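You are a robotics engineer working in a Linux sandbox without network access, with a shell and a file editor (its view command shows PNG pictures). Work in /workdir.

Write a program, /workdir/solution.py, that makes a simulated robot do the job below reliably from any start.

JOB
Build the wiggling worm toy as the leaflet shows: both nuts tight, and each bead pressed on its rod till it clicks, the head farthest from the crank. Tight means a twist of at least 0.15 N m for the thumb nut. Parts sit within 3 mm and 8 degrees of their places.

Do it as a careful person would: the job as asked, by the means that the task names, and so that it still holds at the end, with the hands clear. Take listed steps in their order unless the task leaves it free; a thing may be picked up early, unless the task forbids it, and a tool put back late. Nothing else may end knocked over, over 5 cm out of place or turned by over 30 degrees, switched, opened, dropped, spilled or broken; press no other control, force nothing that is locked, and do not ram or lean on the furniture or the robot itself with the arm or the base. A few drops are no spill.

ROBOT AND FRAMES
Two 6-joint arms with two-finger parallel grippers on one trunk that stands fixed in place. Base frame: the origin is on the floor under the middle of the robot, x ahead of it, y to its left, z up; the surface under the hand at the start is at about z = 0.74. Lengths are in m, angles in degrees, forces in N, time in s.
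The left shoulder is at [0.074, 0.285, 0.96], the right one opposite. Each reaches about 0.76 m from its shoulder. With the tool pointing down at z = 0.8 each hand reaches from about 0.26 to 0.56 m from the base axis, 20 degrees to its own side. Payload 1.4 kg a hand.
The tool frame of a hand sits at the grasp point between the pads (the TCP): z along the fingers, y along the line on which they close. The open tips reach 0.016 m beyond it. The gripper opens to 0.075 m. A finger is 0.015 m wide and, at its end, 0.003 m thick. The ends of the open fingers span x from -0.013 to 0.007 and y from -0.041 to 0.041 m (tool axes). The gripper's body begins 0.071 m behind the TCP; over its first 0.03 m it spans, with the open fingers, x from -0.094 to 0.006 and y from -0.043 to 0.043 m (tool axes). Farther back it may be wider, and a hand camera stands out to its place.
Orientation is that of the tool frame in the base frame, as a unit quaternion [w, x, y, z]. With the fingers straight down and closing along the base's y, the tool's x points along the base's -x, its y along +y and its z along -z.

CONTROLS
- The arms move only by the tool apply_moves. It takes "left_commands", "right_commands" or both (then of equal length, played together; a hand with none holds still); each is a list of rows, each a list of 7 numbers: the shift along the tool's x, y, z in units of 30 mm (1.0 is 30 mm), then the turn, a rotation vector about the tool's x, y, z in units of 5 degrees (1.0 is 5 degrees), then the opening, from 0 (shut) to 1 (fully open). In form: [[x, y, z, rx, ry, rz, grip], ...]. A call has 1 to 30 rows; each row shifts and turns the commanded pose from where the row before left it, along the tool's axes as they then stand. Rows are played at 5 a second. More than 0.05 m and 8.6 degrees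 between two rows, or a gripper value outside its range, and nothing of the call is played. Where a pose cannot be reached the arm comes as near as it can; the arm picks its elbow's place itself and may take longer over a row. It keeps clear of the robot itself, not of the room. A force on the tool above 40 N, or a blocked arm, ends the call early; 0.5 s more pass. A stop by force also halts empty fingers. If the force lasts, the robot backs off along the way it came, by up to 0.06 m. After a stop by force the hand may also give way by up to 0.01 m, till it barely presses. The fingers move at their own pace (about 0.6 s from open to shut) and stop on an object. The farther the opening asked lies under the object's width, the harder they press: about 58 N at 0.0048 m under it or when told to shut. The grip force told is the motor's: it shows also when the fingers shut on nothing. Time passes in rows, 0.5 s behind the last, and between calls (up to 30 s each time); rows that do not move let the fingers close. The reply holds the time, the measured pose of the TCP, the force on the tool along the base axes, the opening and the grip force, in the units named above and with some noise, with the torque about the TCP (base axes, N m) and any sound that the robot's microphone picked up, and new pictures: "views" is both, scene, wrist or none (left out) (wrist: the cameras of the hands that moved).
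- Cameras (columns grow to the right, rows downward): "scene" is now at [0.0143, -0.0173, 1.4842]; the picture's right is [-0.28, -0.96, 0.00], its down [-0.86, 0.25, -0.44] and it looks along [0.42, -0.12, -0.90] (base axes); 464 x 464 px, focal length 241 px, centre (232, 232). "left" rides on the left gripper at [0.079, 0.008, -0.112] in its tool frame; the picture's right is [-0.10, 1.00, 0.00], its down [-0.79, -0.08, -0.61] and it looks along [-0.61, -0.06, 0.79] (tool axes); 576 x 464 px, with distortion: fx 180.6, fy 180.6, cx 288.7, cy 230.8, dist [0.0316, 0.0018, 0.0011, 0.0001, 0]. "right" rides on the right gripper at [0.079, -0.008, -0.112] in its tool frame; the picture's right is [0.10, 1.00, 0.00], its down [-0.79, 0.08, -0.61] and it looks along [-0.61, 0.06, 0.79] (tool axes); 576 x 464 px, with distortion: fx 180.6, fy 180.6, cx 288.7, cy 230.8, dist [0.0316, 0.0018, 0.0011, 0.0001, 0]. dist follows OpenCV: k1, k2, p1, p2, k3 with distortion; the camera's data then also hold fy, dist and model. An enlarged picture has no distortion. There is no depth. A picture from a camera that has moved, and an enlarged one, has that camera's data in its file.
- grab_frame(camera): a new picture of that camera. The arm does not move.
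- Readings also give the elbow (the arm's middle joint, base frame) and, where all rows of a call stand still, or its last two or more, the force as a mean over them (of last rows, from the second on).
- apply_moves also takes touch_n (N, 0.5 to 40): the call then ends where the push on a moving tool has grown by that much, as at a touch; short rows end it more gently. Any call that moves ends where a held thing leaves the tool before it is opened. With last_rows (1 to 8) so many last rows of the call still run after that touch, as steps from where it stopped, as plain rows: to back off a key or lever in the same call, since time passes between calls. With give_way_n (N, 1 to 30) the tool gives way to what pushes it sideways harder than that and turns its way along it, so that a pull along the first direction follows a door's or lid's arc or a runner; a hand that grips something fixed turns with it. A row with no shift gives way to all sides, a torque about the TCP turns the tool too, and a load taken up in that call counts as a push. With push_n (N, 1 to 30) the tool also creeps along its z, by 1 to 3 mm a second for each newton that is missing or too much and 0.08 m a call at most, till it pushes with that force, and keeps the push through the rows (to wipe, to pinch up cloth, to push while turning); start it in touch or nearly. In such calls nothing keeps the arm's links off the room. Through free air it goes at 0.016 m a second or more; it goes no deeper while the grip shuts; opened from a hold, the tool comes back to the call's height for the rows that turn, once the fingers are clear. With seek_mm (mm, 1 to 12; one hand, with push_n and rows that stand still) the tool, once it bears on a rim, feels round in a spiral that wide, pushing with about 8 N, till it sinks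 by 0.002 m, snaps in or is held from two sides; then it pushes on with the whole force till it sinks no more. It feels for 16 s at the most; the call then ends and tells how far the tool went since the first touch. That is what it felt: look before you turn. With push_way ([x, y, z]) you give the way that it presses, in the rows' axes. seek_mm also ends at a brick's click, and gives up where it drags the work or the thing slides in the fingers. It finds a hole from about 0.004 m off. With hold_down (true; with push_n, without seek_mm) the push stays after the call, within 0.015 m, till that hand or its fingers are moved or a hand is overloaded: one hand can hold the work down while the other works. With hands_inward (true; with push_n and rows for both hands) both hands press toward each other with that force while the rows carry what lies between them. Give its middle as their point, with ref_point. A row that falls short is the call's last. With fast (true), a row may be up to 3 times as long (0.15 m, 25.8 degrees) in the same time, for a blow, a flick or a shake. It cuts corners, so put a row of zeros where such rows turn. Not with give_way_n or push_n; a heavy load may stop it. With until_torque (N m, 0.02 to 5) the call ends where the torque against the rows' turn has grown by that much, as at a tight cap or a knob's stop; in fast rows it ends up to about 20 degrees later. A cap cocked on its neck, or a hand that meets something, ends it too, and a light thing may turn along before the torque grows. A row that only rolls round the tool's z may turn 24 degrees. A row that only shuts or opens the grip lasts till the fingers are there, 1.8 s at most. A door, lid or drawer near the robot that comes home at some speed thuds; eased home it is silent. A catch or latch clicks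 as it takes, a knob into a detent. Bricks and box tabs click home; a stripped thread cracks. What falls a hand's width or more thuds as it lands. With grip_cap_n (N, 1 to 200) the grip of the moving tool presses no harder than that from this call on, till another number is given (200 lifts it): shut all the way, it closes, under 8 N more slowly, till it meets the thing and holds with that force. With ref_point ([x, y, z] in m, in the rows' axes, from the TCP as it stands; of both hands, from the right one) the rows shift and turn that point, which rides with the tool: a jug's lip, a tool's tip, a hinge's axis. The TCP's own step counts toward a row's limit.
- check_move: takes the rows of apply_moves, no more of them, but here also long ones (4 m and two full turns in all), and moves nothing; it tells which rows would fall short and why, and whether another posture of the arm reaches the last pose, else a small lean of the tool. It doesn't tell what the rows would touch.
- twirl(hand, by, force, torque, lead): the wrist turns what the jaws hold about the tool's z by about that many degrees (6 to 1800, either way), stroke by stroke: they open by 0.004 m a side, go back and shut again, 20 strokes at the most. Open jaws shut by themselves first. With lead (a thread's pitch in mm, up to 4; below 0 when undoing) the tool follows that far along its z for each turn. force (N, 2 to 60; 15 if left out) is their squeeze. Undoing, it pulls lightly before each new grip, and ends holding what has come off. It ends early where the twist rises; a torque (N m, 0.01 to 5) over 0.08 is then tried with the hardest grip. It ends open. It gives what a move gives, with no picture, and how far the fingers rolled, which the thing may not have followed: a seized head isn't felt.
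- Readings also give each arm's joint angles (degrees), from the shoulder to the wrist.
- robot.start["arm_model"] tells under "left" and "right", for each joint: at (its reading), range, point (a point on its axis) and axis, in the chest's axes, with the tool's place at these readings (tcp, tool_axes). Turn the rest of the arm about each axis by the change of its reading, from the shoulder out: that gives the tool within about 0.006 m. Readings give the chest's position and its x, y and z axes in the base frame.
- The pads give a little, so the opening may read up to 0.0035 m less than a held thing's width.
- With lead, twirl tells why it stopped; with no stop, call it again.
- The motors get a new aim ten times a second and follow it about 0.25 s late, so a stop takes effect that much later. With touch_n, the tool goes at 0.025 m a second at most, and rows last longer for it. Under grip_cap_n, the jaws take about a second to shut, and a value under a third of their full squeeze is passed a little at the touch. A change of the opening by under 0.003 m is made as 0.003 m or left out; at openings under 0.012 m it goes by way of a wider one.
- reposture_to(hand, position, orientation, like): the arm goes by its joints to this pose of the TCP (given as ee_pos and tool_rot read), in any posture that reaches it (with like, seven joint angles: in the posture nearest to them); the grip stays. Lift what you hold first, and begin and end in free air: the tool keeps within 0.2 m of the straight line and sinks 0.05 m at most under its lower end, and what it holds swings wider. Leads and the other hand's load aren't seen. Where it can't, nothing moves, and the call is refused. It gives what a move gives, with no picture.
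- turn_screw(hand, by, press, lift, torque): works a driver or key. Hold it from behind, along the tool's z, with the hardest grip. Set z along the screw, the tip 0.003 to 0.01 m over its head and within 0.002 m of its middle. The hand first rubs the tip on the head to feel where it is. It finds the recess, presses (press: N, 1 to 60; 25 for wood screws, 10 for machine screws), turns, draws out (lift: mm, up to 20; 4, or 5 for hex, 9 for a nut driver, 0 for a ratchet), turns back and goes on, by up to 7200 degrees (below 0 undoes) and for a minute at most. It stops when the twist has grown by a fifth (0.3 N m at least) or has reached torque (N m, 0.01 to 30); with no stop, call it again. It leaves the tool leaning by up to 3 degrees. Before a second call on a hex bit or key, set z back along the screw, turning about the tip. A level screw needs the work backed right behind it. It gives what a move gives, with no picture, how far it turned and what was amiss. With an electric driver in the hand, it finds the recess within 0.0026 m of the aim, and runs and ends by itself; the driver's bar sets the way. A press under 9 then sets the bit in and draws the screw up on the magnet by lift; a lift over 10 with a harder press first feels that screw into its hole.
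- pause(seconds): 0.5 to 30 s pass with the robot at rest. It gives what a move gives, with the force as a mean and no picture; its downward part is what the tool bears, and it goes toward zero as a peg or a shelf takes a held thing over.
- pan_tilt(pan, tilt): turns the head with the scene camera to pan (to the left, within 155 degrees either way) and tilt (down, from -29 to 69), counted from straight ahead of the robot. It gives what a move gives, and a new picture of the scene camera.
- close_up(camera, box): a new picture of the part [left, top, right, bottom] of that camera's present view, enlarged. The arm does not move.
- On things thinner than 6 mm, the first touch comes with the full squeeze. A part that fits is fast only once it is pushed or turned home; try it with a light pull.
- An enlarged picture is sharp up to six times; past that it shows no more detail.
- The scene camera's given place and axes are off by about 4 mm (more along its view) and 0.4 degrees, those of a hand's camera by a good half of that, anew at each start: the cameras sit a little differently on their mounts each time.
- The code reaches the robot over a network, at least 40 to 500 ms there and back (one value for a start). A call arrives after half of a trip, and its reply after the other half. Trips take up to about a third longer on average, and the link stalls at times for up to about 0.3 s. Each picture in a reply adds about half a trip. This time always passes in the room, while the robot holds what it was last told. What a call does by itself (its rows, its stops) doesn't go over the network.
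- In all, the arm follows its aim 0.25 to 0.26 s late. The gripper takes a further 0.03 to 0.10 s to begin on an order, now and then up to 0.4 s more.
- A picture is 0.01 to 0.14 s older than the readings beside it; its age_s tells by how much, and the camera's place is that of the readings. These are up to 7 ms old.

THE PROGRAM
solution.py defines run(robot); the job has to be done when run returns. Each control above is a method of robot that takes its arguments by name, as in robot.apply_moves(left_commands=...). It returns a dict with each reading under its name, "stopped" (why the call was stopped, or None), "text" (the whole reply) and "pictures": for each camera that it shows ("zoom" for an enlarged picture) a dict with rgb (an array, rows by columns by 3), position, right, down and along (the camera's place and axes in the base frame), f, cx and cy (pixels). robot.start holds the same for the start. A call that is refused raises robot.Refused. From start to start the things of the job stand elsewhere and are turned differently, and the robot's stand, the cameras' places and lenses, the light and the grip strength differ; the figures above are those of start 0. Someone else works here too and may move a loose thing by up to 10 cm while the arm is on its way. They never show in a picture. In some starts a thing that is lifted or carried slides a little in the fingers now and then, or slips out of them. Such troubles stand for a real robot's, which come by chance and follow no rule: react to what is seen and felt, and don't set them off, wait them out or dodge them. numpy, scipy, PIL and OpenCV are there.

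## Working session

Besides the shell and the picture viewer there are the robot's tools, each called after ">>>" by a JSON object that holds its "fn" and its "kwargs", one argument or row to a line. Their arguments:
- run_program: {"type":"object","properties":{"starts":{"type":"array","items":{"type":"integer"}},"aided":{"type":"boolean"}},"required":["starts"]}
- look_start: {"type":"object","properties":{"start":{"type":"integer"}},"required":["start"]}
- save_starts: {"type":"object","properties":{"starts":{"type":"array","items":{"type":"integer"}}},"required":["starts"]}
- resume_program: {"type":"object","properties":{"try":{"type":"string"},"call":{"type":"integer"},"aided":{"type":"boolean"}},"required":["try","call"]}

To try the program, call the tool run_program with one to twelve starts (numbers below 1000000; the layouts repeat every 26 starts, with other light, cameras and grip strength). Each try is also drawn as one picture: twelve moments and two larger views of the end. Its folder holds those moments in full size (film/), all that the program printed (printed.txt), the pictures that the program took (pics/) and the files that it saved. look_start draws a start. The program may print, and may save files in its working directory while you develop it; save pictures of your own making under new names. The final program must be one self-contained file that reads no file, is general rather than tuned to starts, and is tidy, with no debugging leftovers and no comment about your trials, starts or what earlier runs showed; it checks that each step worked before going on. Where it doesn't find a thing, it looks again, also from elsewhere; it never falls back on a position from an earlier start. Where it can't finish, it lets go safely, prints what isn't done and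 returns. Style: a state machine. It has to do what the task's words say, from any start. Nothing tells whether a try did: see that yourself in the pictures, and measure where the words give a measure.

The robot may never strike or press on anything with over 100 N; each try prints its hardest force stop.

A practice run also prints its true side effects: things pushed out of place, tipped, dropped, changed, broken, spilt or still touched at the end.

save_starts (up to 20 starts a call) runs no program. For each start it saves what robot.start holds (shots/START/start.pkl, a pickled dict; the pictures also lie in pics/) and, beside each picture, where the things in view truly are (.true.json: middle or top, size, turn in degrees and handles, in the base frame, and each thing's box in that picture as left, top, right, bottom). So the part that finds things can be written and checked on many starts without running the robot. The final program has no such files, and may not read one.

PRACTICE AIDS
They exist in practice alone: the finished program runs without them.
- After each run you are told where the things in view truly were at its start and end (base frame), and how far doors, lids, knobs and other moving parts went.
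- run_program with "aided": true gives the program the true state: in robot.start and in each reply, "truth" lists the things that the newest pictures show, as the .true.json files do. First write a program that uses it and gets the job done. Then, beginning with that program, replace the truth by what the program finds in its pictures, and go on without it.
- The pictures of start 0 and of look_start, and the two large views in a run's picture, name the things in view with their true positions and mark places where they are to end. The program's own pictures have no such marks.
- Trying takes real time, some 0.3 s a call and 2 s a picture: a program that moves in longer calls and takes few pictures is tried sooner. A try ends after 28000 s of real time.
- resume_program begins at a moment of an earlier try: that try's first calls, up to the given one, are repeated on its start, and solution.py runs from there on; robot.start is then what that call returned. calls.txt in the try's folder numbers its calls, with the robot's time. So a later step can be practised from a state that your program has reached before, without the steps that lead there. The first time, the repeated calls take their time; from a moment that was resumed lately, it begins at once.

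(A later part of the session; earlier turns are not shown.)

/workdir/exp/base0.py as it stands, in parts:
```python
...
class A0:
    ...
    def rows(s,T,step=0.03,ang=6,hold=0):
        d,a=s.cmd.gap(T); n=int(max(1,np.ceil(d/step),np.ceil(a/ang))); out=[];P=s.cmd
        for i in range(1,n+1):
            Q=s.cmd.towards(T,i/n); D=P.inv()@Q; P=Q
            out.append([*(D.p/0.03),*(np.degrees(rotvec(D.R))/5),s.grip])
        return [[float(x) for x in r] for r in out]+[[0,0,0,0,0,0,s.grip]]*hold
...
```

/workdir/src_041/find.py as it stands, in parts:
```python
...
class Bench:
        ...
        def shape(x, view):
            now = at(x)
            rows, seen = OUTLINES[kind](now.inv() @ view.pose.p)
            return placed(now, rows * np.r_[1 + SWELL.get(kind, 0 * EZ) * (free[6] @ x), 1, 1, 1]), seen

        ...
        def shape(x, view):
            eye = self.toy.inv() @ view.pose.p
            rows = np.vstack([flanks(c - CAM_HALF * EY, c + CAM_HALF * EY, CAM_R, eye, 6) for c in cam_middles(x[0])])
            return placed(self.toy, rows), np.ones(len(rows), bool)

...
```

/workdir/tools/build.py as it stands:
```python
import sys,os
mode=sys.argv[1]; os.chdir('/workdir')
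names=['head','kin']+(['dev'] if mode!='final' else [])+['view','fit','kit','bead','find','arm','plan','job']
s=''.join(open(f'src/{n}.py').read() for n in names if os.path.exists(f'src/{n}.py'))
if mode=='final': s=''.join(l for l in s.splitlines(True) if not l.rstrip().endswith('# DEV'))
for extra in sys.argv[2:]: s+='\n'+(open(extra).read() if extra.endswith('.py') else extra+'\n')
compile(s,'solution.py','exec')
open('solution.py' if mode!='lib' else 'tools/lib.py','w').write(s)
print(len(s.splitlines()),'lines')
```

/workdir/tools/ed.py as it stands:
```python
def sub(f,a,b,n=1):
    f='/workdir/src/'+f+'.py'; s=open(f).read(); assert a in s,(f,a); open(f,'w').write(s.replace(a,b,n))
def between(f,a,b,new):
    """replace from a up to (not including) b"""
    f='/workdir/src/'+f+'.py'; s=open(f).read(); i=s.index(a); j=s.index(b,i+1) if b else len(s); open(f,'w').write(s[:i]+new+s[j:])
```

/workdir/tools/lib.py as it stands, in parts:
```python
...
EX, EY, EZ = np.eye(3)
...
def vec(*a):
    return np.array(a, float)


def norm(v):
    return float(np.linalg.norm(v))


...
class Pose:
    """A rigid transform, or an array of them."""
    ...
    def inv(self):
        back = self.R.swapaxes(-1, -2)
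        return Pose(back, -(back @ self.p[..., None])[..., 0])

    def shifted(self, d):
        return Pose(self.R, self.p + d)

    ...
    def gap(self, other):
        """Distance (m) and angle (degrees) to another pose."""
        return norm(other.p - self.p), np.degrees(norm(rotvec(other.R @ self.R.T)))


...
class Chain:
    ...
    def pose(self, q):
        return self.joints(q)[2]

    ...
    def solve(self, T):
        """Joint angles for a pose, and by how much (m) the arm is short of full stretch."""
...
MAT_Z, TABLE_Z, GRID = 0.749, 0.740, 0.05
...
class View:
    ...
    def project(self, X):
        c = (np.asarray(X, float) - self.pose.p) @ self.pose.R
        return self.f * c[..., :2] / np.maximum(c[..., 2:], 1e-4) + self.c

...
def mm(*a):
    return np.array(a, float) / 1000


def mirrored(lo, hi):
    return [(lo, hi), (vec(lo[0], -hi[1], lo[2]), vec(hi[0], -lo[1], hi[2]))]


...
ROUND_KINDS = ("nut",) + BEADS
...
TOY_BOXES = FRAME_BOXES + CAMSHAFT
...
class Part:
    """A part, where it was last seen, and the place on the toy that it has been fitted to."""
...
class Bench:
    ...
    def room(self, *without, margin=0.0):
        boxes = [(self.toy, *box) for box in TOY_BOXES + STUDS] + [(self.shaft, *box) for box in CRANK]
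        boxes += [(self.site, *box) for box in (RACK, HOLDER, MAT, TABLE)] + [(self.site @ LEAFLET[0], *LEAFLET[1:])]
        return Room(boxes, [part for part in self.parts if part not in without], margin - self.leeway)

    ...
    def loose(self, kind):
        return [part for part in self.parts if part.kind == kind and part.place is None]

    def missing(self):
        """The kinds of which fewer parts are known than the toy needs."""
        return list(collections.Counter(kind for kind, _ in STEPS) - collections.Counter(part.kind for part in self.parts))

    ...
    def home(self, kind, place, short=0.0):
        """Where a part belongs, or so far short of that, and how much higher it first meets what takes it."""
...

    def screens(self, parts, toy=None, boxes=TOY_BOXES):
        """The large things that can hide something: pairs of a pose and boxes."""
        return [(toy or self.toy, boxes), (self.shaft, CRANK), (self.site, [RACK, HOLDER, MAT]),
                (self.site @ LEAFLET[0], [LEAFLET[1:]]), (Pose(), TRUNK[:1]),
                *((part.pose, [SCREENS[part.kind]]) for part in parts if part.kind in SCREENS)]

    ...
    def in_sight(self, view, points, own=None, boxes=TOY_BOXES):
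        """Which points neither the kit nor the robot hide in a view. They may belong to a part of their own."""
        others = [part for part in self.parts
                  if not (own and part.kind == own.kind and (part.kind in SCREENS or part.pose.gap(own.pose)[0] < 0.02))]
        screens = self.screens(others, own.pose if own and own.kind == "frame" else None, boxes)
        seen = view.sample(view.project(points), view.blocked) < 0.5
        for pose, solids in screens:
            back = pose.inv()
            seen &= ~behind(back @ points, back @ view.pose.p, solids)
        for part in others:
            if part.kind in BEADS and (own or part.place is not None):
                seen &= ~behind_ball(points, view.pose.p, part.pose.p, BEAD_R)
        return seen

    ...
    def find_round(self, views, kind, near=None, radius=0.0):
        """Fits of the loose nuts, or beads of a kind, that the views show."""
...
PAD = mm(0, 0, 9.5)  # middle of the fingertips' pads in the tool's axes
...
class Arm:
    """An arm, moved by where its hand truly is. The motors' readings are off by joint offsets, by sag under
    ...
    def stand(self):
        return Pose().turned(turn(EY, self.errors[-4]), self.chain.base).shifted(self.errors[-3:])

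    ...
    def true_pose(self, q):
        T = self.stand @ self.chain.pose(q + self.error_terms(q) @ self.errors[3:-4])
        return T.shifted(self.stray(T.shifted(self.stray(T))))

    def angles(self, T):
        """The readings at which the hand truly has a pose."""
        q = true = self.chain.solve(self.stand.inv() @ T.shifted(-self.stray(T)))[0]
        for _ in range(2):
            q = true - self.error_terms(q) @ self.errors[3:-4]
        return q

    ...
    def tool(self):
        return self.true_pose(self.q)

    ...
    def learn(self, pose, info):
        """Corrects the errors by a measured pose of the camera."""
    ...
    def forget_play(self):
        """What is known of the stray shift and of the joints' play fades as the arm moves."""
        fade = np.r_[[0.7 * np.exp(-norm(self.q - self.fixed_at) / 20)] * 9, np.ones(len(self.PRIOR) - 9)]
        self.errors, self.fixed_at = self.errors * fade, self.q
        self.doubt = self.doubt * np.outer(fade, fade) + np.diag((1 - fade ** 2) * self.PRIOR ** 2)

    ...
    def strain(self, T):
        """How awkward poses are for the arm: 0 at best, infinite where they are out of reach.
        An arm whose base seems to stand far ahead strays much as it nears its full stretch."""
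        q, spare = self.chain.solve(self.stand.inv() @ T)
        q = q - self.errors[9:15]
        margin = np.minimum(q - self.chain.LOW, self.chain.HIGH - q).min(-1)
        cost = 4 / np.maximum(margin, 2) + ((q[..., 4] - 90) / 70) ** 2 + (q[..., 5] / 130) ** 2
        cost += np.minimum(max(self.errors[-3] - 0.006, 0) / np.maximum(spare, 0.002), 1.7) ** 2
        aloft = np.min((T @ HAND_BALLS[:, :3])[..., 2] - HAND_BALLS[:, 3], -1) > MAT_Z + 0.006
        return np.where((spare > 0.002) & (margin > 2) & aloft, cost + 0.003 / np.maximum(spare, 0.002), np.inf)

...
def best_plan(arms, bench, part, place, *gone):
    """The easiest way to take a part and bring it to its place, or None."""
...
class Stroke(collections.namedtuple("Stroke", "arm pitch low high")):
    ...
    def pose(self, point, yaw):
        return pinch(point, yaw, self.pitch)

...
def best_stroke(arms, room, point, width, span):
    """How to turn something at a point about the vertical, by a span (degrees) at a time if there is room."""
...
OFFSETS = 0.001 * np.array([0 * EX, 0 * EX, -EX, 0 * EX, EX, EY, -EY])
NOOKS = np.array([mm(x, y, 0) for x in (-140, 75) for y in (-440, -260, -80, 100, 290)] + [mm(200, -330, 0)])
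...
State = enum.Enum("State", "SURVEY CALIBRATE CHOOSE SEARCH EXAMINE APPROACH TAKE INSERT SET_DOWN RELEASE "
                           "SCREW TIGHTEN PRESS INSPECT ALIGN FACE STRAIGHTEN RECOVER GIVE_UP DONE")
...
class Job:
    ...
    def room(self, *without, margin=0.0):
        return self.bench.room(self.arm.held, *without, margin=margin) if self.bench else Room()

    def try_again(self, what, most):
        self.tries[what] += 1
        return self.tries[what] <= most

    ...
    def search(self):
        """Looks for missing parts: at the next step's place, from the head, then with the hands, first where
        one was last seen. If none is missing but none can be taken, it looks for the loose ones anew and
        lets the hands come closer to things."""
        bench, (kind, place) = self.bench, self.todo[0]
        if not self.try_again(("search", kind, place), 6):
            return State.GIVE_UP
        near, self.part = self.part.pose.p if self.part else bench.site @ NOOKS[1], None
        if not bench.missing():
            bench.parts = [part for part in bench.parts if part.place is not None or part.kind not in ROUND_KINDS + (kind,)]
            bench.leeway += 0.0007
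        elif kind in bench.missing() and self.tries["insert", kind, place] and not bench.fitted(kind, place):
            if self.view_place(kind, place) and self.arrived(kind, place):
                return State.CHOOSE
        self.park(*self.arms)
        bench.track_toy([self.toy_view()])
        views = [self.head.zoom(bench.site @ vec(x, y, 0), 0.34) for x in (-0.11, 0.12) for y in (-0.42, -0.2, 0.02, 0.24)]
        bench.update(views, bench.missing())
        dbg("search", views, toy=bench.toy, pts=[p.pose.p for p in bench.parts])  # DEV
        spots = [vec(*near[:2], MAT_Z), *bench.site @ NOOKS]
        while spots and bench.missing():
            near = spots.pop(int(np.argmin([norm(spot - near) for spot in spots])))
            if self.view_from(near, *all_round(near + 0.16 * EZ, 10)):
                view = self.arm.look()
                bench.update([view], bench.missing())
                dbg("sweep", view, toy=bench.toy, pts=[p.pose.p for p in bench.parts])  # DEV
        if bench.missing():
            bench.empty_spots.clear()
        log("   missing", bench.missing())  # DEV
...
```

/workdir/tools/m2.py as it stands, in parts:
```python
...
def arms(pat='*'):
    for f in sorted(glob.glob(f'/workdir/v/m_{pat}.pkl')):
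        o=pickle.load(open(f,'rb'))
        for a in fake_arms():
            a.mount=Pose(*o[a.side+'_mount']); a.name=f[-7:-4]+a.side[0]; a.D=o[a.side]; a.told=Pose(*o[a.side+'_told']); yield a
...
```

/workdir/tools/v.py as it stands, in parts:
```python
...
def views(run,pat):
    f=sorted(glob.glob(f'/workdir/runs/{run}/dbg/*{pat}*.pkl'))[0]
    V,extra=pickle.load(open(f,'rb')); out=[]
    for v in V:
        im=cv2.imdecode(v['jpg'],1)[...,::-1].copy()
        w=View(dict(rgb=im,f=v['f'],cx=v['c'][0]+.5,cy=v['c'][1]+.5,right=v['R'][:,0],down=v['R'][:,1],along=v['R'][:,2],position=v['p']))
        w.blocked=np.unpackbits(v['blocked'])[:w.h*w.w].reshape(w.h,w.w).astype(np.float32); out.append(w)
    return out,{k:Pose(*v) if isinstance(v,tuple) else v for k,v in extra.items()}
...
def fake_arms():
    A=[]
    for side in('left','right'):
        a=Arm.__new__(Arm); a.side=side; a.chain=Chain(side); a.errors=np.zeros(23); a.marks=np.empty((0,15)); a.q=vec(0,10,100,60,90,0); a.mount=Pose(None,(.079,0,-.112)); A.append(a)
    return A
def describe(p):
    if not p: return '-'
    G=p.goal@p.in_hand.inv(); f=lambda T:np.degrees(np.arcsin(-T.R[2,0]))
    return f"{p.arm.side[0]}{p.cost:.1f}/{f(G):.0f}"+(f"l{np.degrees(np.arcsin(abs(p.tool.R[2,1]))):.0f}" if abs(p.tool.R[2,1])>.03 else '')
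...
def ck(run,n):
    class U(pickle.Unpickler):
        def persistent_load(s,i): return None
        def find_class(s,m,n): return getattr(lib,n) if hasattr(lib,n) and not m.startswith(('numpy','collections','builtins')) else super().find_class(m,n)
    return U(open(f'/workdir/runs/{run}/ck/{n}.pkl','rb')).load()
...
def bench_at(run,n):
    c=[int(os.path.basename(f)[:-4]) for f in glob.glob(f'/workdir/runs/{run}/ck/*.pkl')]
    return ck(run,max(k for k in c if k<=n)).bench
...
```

View /workdir/v/a.png

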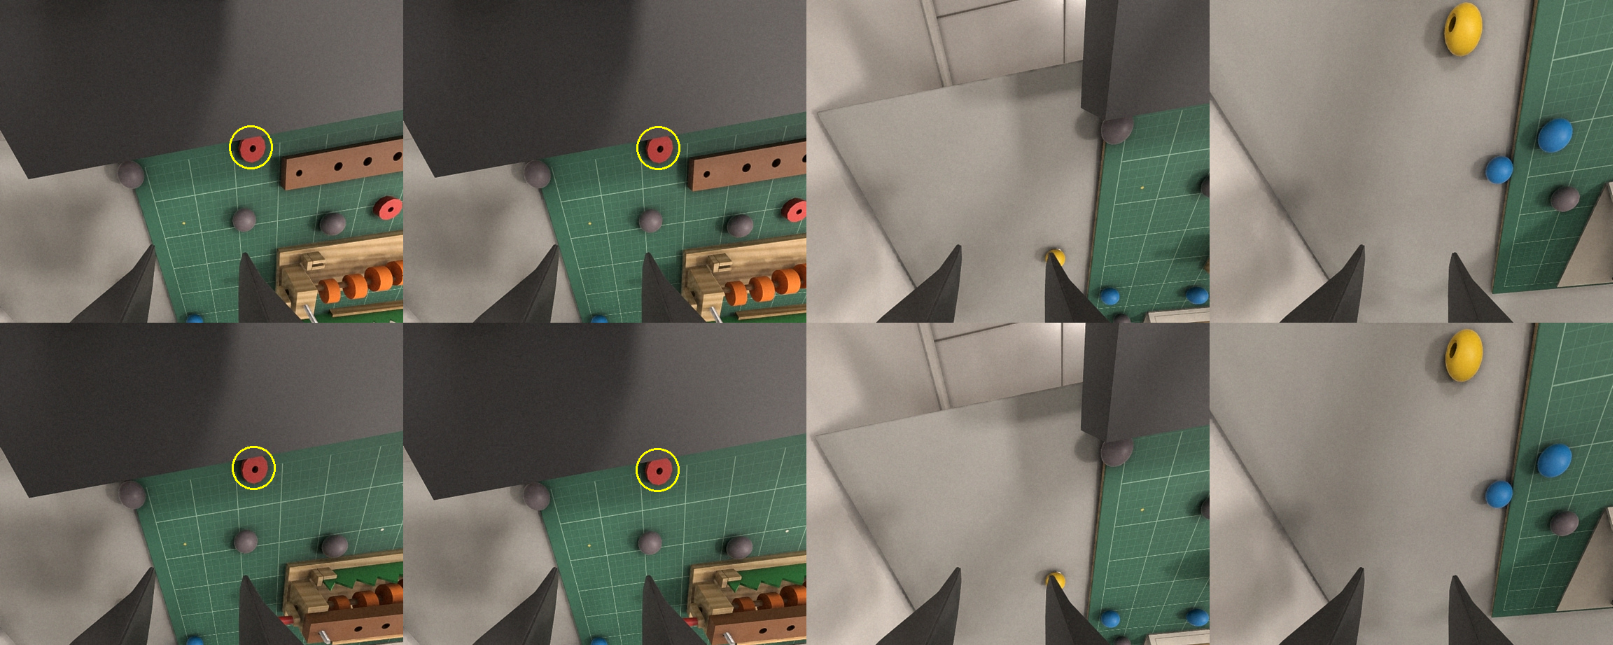

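```bash
cd /workdir; sed -n '/    def find(/,/    def update/p' src/find.py; grep -n "TRUNK" src/*.py | cut -c1-170
```

```text
    def find(self, views, kind, near, radius):
        """Fits of the loose parts of a kind that the views show."""
        if kind == "bar":
            return self.find_bar(views)
        if kind == "card":
            start = self.site @ Pose(None, CARD_START)
            guesses = [start, *self.seek(views, kind, start, mm(1, 60, 0), (0, CARD_PLAY, 0))]
            fits = [max((self.fit(views, kind, guess, ROUGH[2:], mm(1, 4, 0.3), (0, 4, 0.5)) for guess in guesses),
                        key=lambda f: f.share)]
        elif kind == "rod":
            fits = [self.fit(views, kind, self.site @ Pose(None, hole + ROD_HALF * EZ), FINE, mm(1, 1, 0), (0.3, 0.3, 0))
                    for hole in RACK_HOLES]
        else:
            return self.find_round(views, kind, near, radius)
        log("   find", kind, vec(*(f.share for f in fits)))  # DEV
        return [fit for fit in fits if fit.share > 0.35]

    def update(self, views, kinds, near=None, radius=0.0):
src/find.py:128:                (self.site @ LEAFLET[0], [LEAFLET[1:]]), (Pose(), TRUNK[:1]),
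src/kit.py:27:TRUNK = [(mm(-150, -440, 813), mm(167, 440, 852))] + mirrored(mm(0, 245, 850), mm(115, 355, 1000))  # base frame
src/kit.py:160:        boxes = [(Pose(), *box) for box in TRUNK] + list(boxes)
```

```bash
cd /workdir/tools; sed -n '/    def find_round/,/    def find_bar/p' ../src/find.py | head -50; cat > t15.py <<'E'
from v import *
run='041_start208'; ims=[]
for v in [views(run,f'{n:04d}_sweep')[0][0] for n in (52,56)]+[views(run,'0327_search')[0][1]]:
    im=v.rgb.copy()
    for x,z,c in((.167,.852,(255,0,0)),(.155,.84,(255,255,0)),(.15,.83,(0,255,255))):
        for y in np.arange(-.42,.43,.02): cv2.circle(im,tuple(np.clip(v.project(vec(x,y,z)),-999,999).astype(int).tolist()),2,c,-1)
    ims.append(cv2.resize(im,(im.shape[1],461)))
cv2.imwrite('/workdir/v/a.png',np.hstack(ims)[...,::-1])
E
python3 t15.py
```

```text
    def find_round(self, views, kind, near=None, radius=0.0):
        """Fits of the loose nuts, or beads of a kind, that the views show."""
        found, (share, count) = [], (0.66, 35) if kind == "grey" else (0.58, 25)
        for view in views:
            for spot in self.round_spots(view, kind, near, radius):
                if any(norm(spot - f.pose.p) < 0.02 for f in found):
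                    continue
                guesses = [Pose(None, spot)]
                if kind == "nut":
                    edgewise = view.on_level(view.project(spot), MAT_Z + 0.0035)
                    guesses += [Pose(R, edgewise) for R in self.resting_tilts(spot, 0.02, 32)[1:]]
                shift = mm(5, 5, 2 if kind == "nut" else 0)
                fit = max((self.fit(views, kind, g, ROUGH[1:], shift, (5, 5, 15)) for g in guesses), key=lambda f: f.share)
                if fit.share > share and fit.count > count and all(norm(fit.pose.p - f.pose.p) > 0.02 for f in found):
                    found.append(fit)
        return found

    def find_bar(self, views):
```

View /workdir/v/a.png

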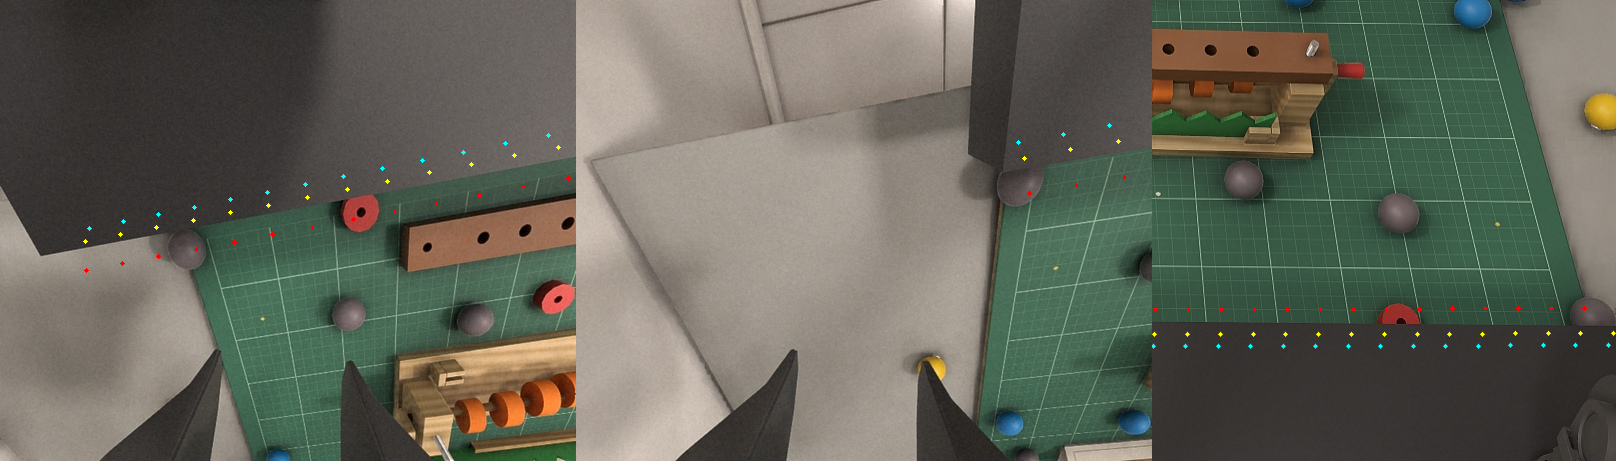

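```bash
cd /workdir/tools; cat > e1.py <<'E'
from ed import *
sub('find',"    def screens(self, parts, toy=None, boxes=TOY_BOXES):","    def screens(self, parts, toy=None, boxes=TOY_BOXES, plate=TRUNK[0]):")
sub('find',"(Pose(), TRUNK[:1]),","(Pose(), [plate]),")
sub('find','''own.pose if own and own.kind == "frame" else None, boxes)''','''own.pose if own and own.kind == "frame" else None, boxes, PLATE)''')
sub('kit',"TRUNK = [(mm(-150, -440, 813), mm(167, 440, 852))] + mirrored(mm(0, 245, 850), mm(115, 355, 1000))  # base frame",
'''PLATE = mm(-150, -440, 813), mm(161, 440, 846)  # of the robot's trunk, in the base frame
TRUNK = [(PLATE[0], PLATE[1] + mm(6, 0, 6))] + mirrored(mm(0, 245, 850), mm(115, 355, 1000))''')
between('job','''        one was last seen. If none is missing''','''        elif kind in bench.missing() and''','''        one was last seen. If none is missing but none can be taken, it lets the hands come closer to things,
        and in the end looks for the loose ones anew."""
        bench, (kind, place) = self.bench, self.todo[0]
        if not self.try_again(("search", kind, place), 8):
            return State.GIVE_UP
        near, self.part = self.part.pose.p if self.part else bench.site @ NOOKS[1], None
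        if not bench.missing():
            bench.leeway = min(bench.leeway + 0.0007, 0.004)
            if bench.leeway < 0.0025:
                return State.CHOOSE
            bench.parts = [part for part in bench.parts if part.place is not None or part.kind not in ROUND_KINDS + (kind,)]
''')
sub('job',"        spots = [vec(*near[:2], MAT_Z), *bench.site @ NOOKS]\n",'''        aside = 40 * OFFSETS[self.tries["search", kind, place] % len(OFFSETS)]
        spots = [vec(*near[:2], MAT_Z) + aside, *bench.site @ (NOOKS + aside)]
''')
E
python3 e1.py; cd ..; python3 tools/build.py lib; cd tools; cat > t15.py <<'E'
from v import *
lib.log=lambda *a:0
run='041_start208'; b=bench_at(run,317); b.parts.remove(b.loose('nut')[0])
for n in (330,332): print([(f.share,f.count) for f in b.find_round(views(run,f'{n:04d}_sweep')[0],'nut')])
# replay of the new filter
from m2 import arms
BAD='131l 157l 161r 209l 216r'.split(); rows=[]; E=[]
for i,a in enumerate(arms()):
    if a.name not in BAD and i%3: continue
    a.doubt=np.diag(Arm.PRIOR**2); a.fixes=0; a.fixed_at=np.zeros(6); inv=0
    for i,d in enumerate(a.D):
        a.q=d['q']; pose=Pose(d['R'],d['p']); pad=pose@a.mount.inv()@PAD; pre=pad-a.tool@PAD; dq=norm(a.q-a.fixed_at)
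        a.forget_play(); a.learn(pose,d['info']); post=pad-a.tool@PAD; sd=np.sqrt(np.trace(np.linalg.inv(d['info'])[:3,:3]))
        if i>2 and sd<.001 and d['state'] not in('TIGHTEN','STRAIGHTEN','FACE'): rows.append((a.name in BAD,dq,norm(pre[:2]),norm(post[:2]),i,abs(pre[2])))
        T=a.tool.shifted(mm(5,5,-30))
        if np.isfinite(a.strain(T)): inv=max(inv,a.true_pose(a.angles(T)).gap(T)[0])
        if i==2: e3=a.errors[-3]
    E.append((a.name,round(e3*1e3),round(a.errors[-3]*1e3),round(a.errors[-4],1),len(a.marks),round(inv*1e3,2)))
r=np.array(rows); f=lambda m,c:f'{np.sqrt(np.mean(r[m,c]**2))*1e3:.2f}'
print(*[f"\n   {'bad ' if b else 'good'} pre <8: {f((r[:,0]==b)&(r[:,1]<8),2)} <30: {f((r[:,0]==b)&(r[:,1]>8)&(r[:,1]<30),2)} >30: {f((r[:,0]==b)&(r[:,1]>30),2)} z {f((r[:,0]==b)&(r[:,1]>30),5)} early {f((r[:,0]==b)&(r[:,1]>30)&(r[:,4]<20),2)} post {f(r[:,0]==b,3)}" for b in (0,1)])
print(E)
E
python3 t15.py
```

```text
2714 lines
[(0.9, 45)]
[(0.94, 47)]

   good pre <8: 0.89 <30: 1.08 >30: 1.40 z 0.59 early 1.56 post 0.07 
   bad  pre <8: 2.54 <30: 4.41 >30: 4.63 z 0.79 early 6.63 post 0.09
[('130l', 22, 22, -1.2, 9, 0.01), ('131l', 21, 18, -0.5, 10, 0.04), ('131r', -7, -7, -0.8, 36, 0.0), ('134l', 10, 10, -1.1, 25, 0.0), ('136r', 4, 5, -0.8, 34, 0.0), ('142l', -6, -7, -1.4, 13, 0.0), ('143r', 1, 0, -0.7, 20, 0.0), ('147l', -2, -3, -0.9, 16, 0.0), ('151r', -8, -8, -0.8, 30, 0.0), ('156l', 25, 25, -1.3, 15, 0.0), ('157l', 19, 16, -0.5, 11, 0.01), ('157r', -13, -14, -0.7, 31, 0.0), ('160l', 3, 2, -0.9, 25, 0.0), ('161r', 22, 21, -0.8, 34, 0.01), ('164l', -5, -5, -1.6, 20, 0.0), ('165r', 12, 13, -0.7, 48, 0.01), ('173l', -4, -4, -1.0, 14, 0.0), ('174r', 5, 5, -0.8, 39, 0.0), ('185l', -3, -3, -1.4, 8, 0.0), ('189r', -15, -16, -0.8, 27, 0.0), ('193l', -11, -13, -1.1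, 11, 0.0), ('194r', 8, 8, -0.8, 32, 0.0), ('196l', 4, 4, -1.2, 15, 0.0), ('197r', 3, 3, -1.2, 25, 0.0), ('202l', 12, 12, -1.2, 23, 0.01), ('203r', -8, -8, -0.8, 29, 0.0), ('208l', 21, 22, -1.3, 15, 0.01), ('209l', 16, 15, -0.7, 14, 0.0), ('209r', -14, -13, -0.7, 27, 0.0), ('212l', 6, 6, -1.0, 24, 0.0), ('214r', 6, 7, -0.7, 40, 0.0), ('216r', 16, 16, -1.1, 32, 0.2), ('217l', 0, 0, -0.3, 18, 0.0), ('224r', -3, -1, -0.1, 34, 0.0), ('226l', -6, -7, -1.3, 17, 0.0), ('231r', 3, 4, -1.5, 31, 0.01)]
```

```bash
cd /workdir/tools; cat > e1.py <<'E'
from ed import *
sub('arm',"An arm whose base seems to stand far ahead strays much as it nears its full stretch.","An arm whose wrist droops far under its reading strays much as it nears its full stretch.")
sub('arm',"max(self.errors[-3] - 0.006, 0) / np.maximum","0.0045 * max(self.errors[12] - 1.5, 0) / np.maximum")
E
python3 e1.py; cd ..; python3 tools/build.py lib; cd tools; cat > t15.py <<'E'
from v import *
lib.log=lambda *a:0
done=set()
for run in sorted(glob.glob('/workdir/runs/0[34][0179]_start*'),reverse=True):
    run=os.path.basename(run); L=int(run[9:])%26
    if L in done or L not in(0,1,2,5,9,13,18,8) or not glob.glob(f'/workdir/runs/{run}/ck/*'): continue
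    done.add(L); b=ck(run,min(int(os.path.basename(f)[:-4]) for f in glob.glob(f'/workdir/runs/{run}/ck/*'))).bench; out=[]
    for d4 in (0,3.5,6):
        A=fake_arms()
        for a in A: a.errors[12]=d4; a.errors[-3]=d4*.004; a.errors[-4]=-1
        s=describe(best_plan(A,b,b.loose('card')[0],0))+' '+describe(best_plan(A,b,b.loose('bar')[0],0))
        parts=b.parts; b.parts=[p for p in parts if p.kind not in('card','bar')]+[Part(k,b.home(k,0)[0],0) for k in('card','bar')]
        for pl in (0,1):
            st=best_stroke(A,b.room(),b.home('nut',pl)[0].p+.011*EZ,.036,120); sp=st.arm.chain.solve(st.arm.stand.inv()@st.pose(b.home('nut',pl)[0].p+.011*EZ,vec(st.low,st.high)))[1].min()
            s+=f' {st.arm.side[0]}{st.pitch}/{st.high-st.low}/sp{sp*1e3:.0f}'
        b.parts=parts; out.append(s)
    print(L,' | '.join(out),flush=True)
E
python3 t15.py
```

```text
2714 lines
18 r8.5/28l22 l3.8/46 l28/120/sp24 r28/120/sp27 | r8.2/28l20 r3.4/40 l28/120/sp37 r28/120/sp40 | r8.4/28l20 r3.6/40 l28/120/sp46 r28/120/sp50
9 r8.0/28l18 r3.1/34 l40/120/sp25 r22/120/sp34 | r7.8/28l18 r2.3/34 l34/120/sp26 r22/120/sp47 | r8.0/28l18 r2.4/34 l40/120/sp42 r22/120/sp56
8 l1.9/22 r1.1/22 l16/120/sp148 r16/120/sp120 | l1.9/22 r1.1/22 l16/120/sp161 r16/120/sp131 | l2.0/22 r1.2/22 l16/120/sp169 r16/120/sp139
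2 r2.8/28 r1.4/16 l22/120/sp76 r16/120/sp111 | r2.7/22l2 r1.4/16 l22/120/sp88 r16/120/sp123 | r2.9/22l2 r1.4/22 l22/120/sp97 r16/120/sp132
1 r4.6/34l6 r1.5/22 l28/120/sp34 r16/120/sp73 | r4.3/28l6 r1.5/22 l28/120/sp44 r16/120/sp86 | r4.5/28l6 r1.5/22 l28/120/sp51 r16/120/sp96
0 r1.8/16 - l16/120/sp145 r16/120/sp201 | r1.8/16 - l16/120/sp155 r16/120/sp213 | r1.8/16 - l16/120/sp163 r16/120/sp222
13 l4.8/34l6 l1.6/22 l22/120/sp81 r22/120/sp30 | l4.5/28l6 l1.6/22 l16/120/sp83 r22/120/sp42 | l4.7/28l6 l1.6/22 l22/120/sp103 r28/120/sp63
5 r2.9/28 r1.4/16 l22/120/sp76 r16/120/sp108 | r2.8/22l2 r1.4/16 l22/120/sp88 r16/120/sp121 | r2.9/28 r1.4/22 l22/120/sp96 r16/120/sp130
```

```bash
cd /workdir && ls && cp -r src src_043 && wc -l src/*
```

```text
exp
pics
runs
shots
solution.py
src
src_025
src_027
src_028
src_029
src_034
src_037
src_039
src_040
src_041
src_old
start0
tools
v
   449 src/arm.py
    69 src/bead.py
   136 src/dev.py
   380 src/find.py
   155 src/fit.py
     7 src/head.py
   758 src/job.py
   164 src/kin.py
   180 src/kit.py
   226 src/plan.py
   190 src/view.py
  2714 total
```

```bash
cd /workdir && cat tools/build.py && ls runs | tail -30; ls STOP 2>/dev/null; df -h /workdir
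```

```text
import sys,os
mode=sys.argv[1]; os.chdir('/workdir')
names=['head','kin']+(['dev'] if mode!='final' else [])+['view','fit','kit','bead','find','arm','plan','job']
s=''.join(open(f'src/{n}.py').read() for n in names if os.path.exists(f'src/{n}.py'))
if mode=='final': s=''.join(l for l in s.splitlines(True) if not l.rstrip().endswith('# DEV'))
for extra in sys.argv[2:]: s+='\n'+(open(extra).read() if extra.endswith('.py') else extra+'\n')
compile(s,'solution.py','exec')
open('solution.py' if mode!='lib' else 'tools/lib.py','w').write(s)
print(len(s.splitlines()),'lines')
039_start165
039_start172
039_start173
039_start174
039_start181
040_start185
040_start189
040_start192
040_start193
040_start194
040_start195
040_start196
040_start197
040_start201
040_start202
040_start203
040_start204
041_start208
041_start209
041_start210
041_start212
041_start214
041_start216
041_start217
041_start224
041_start225
041_start226
041_start231
041_start232
042_start209
Filesystem      Size  Used Avail Use% Mounted on
/dev/vda        252G   23G   59G  29% /
```

```bash
cd /workdir && python3 tools/build.py dev && python3 tools/build.py lib
```

```text
2714 lines
2714 lines
```

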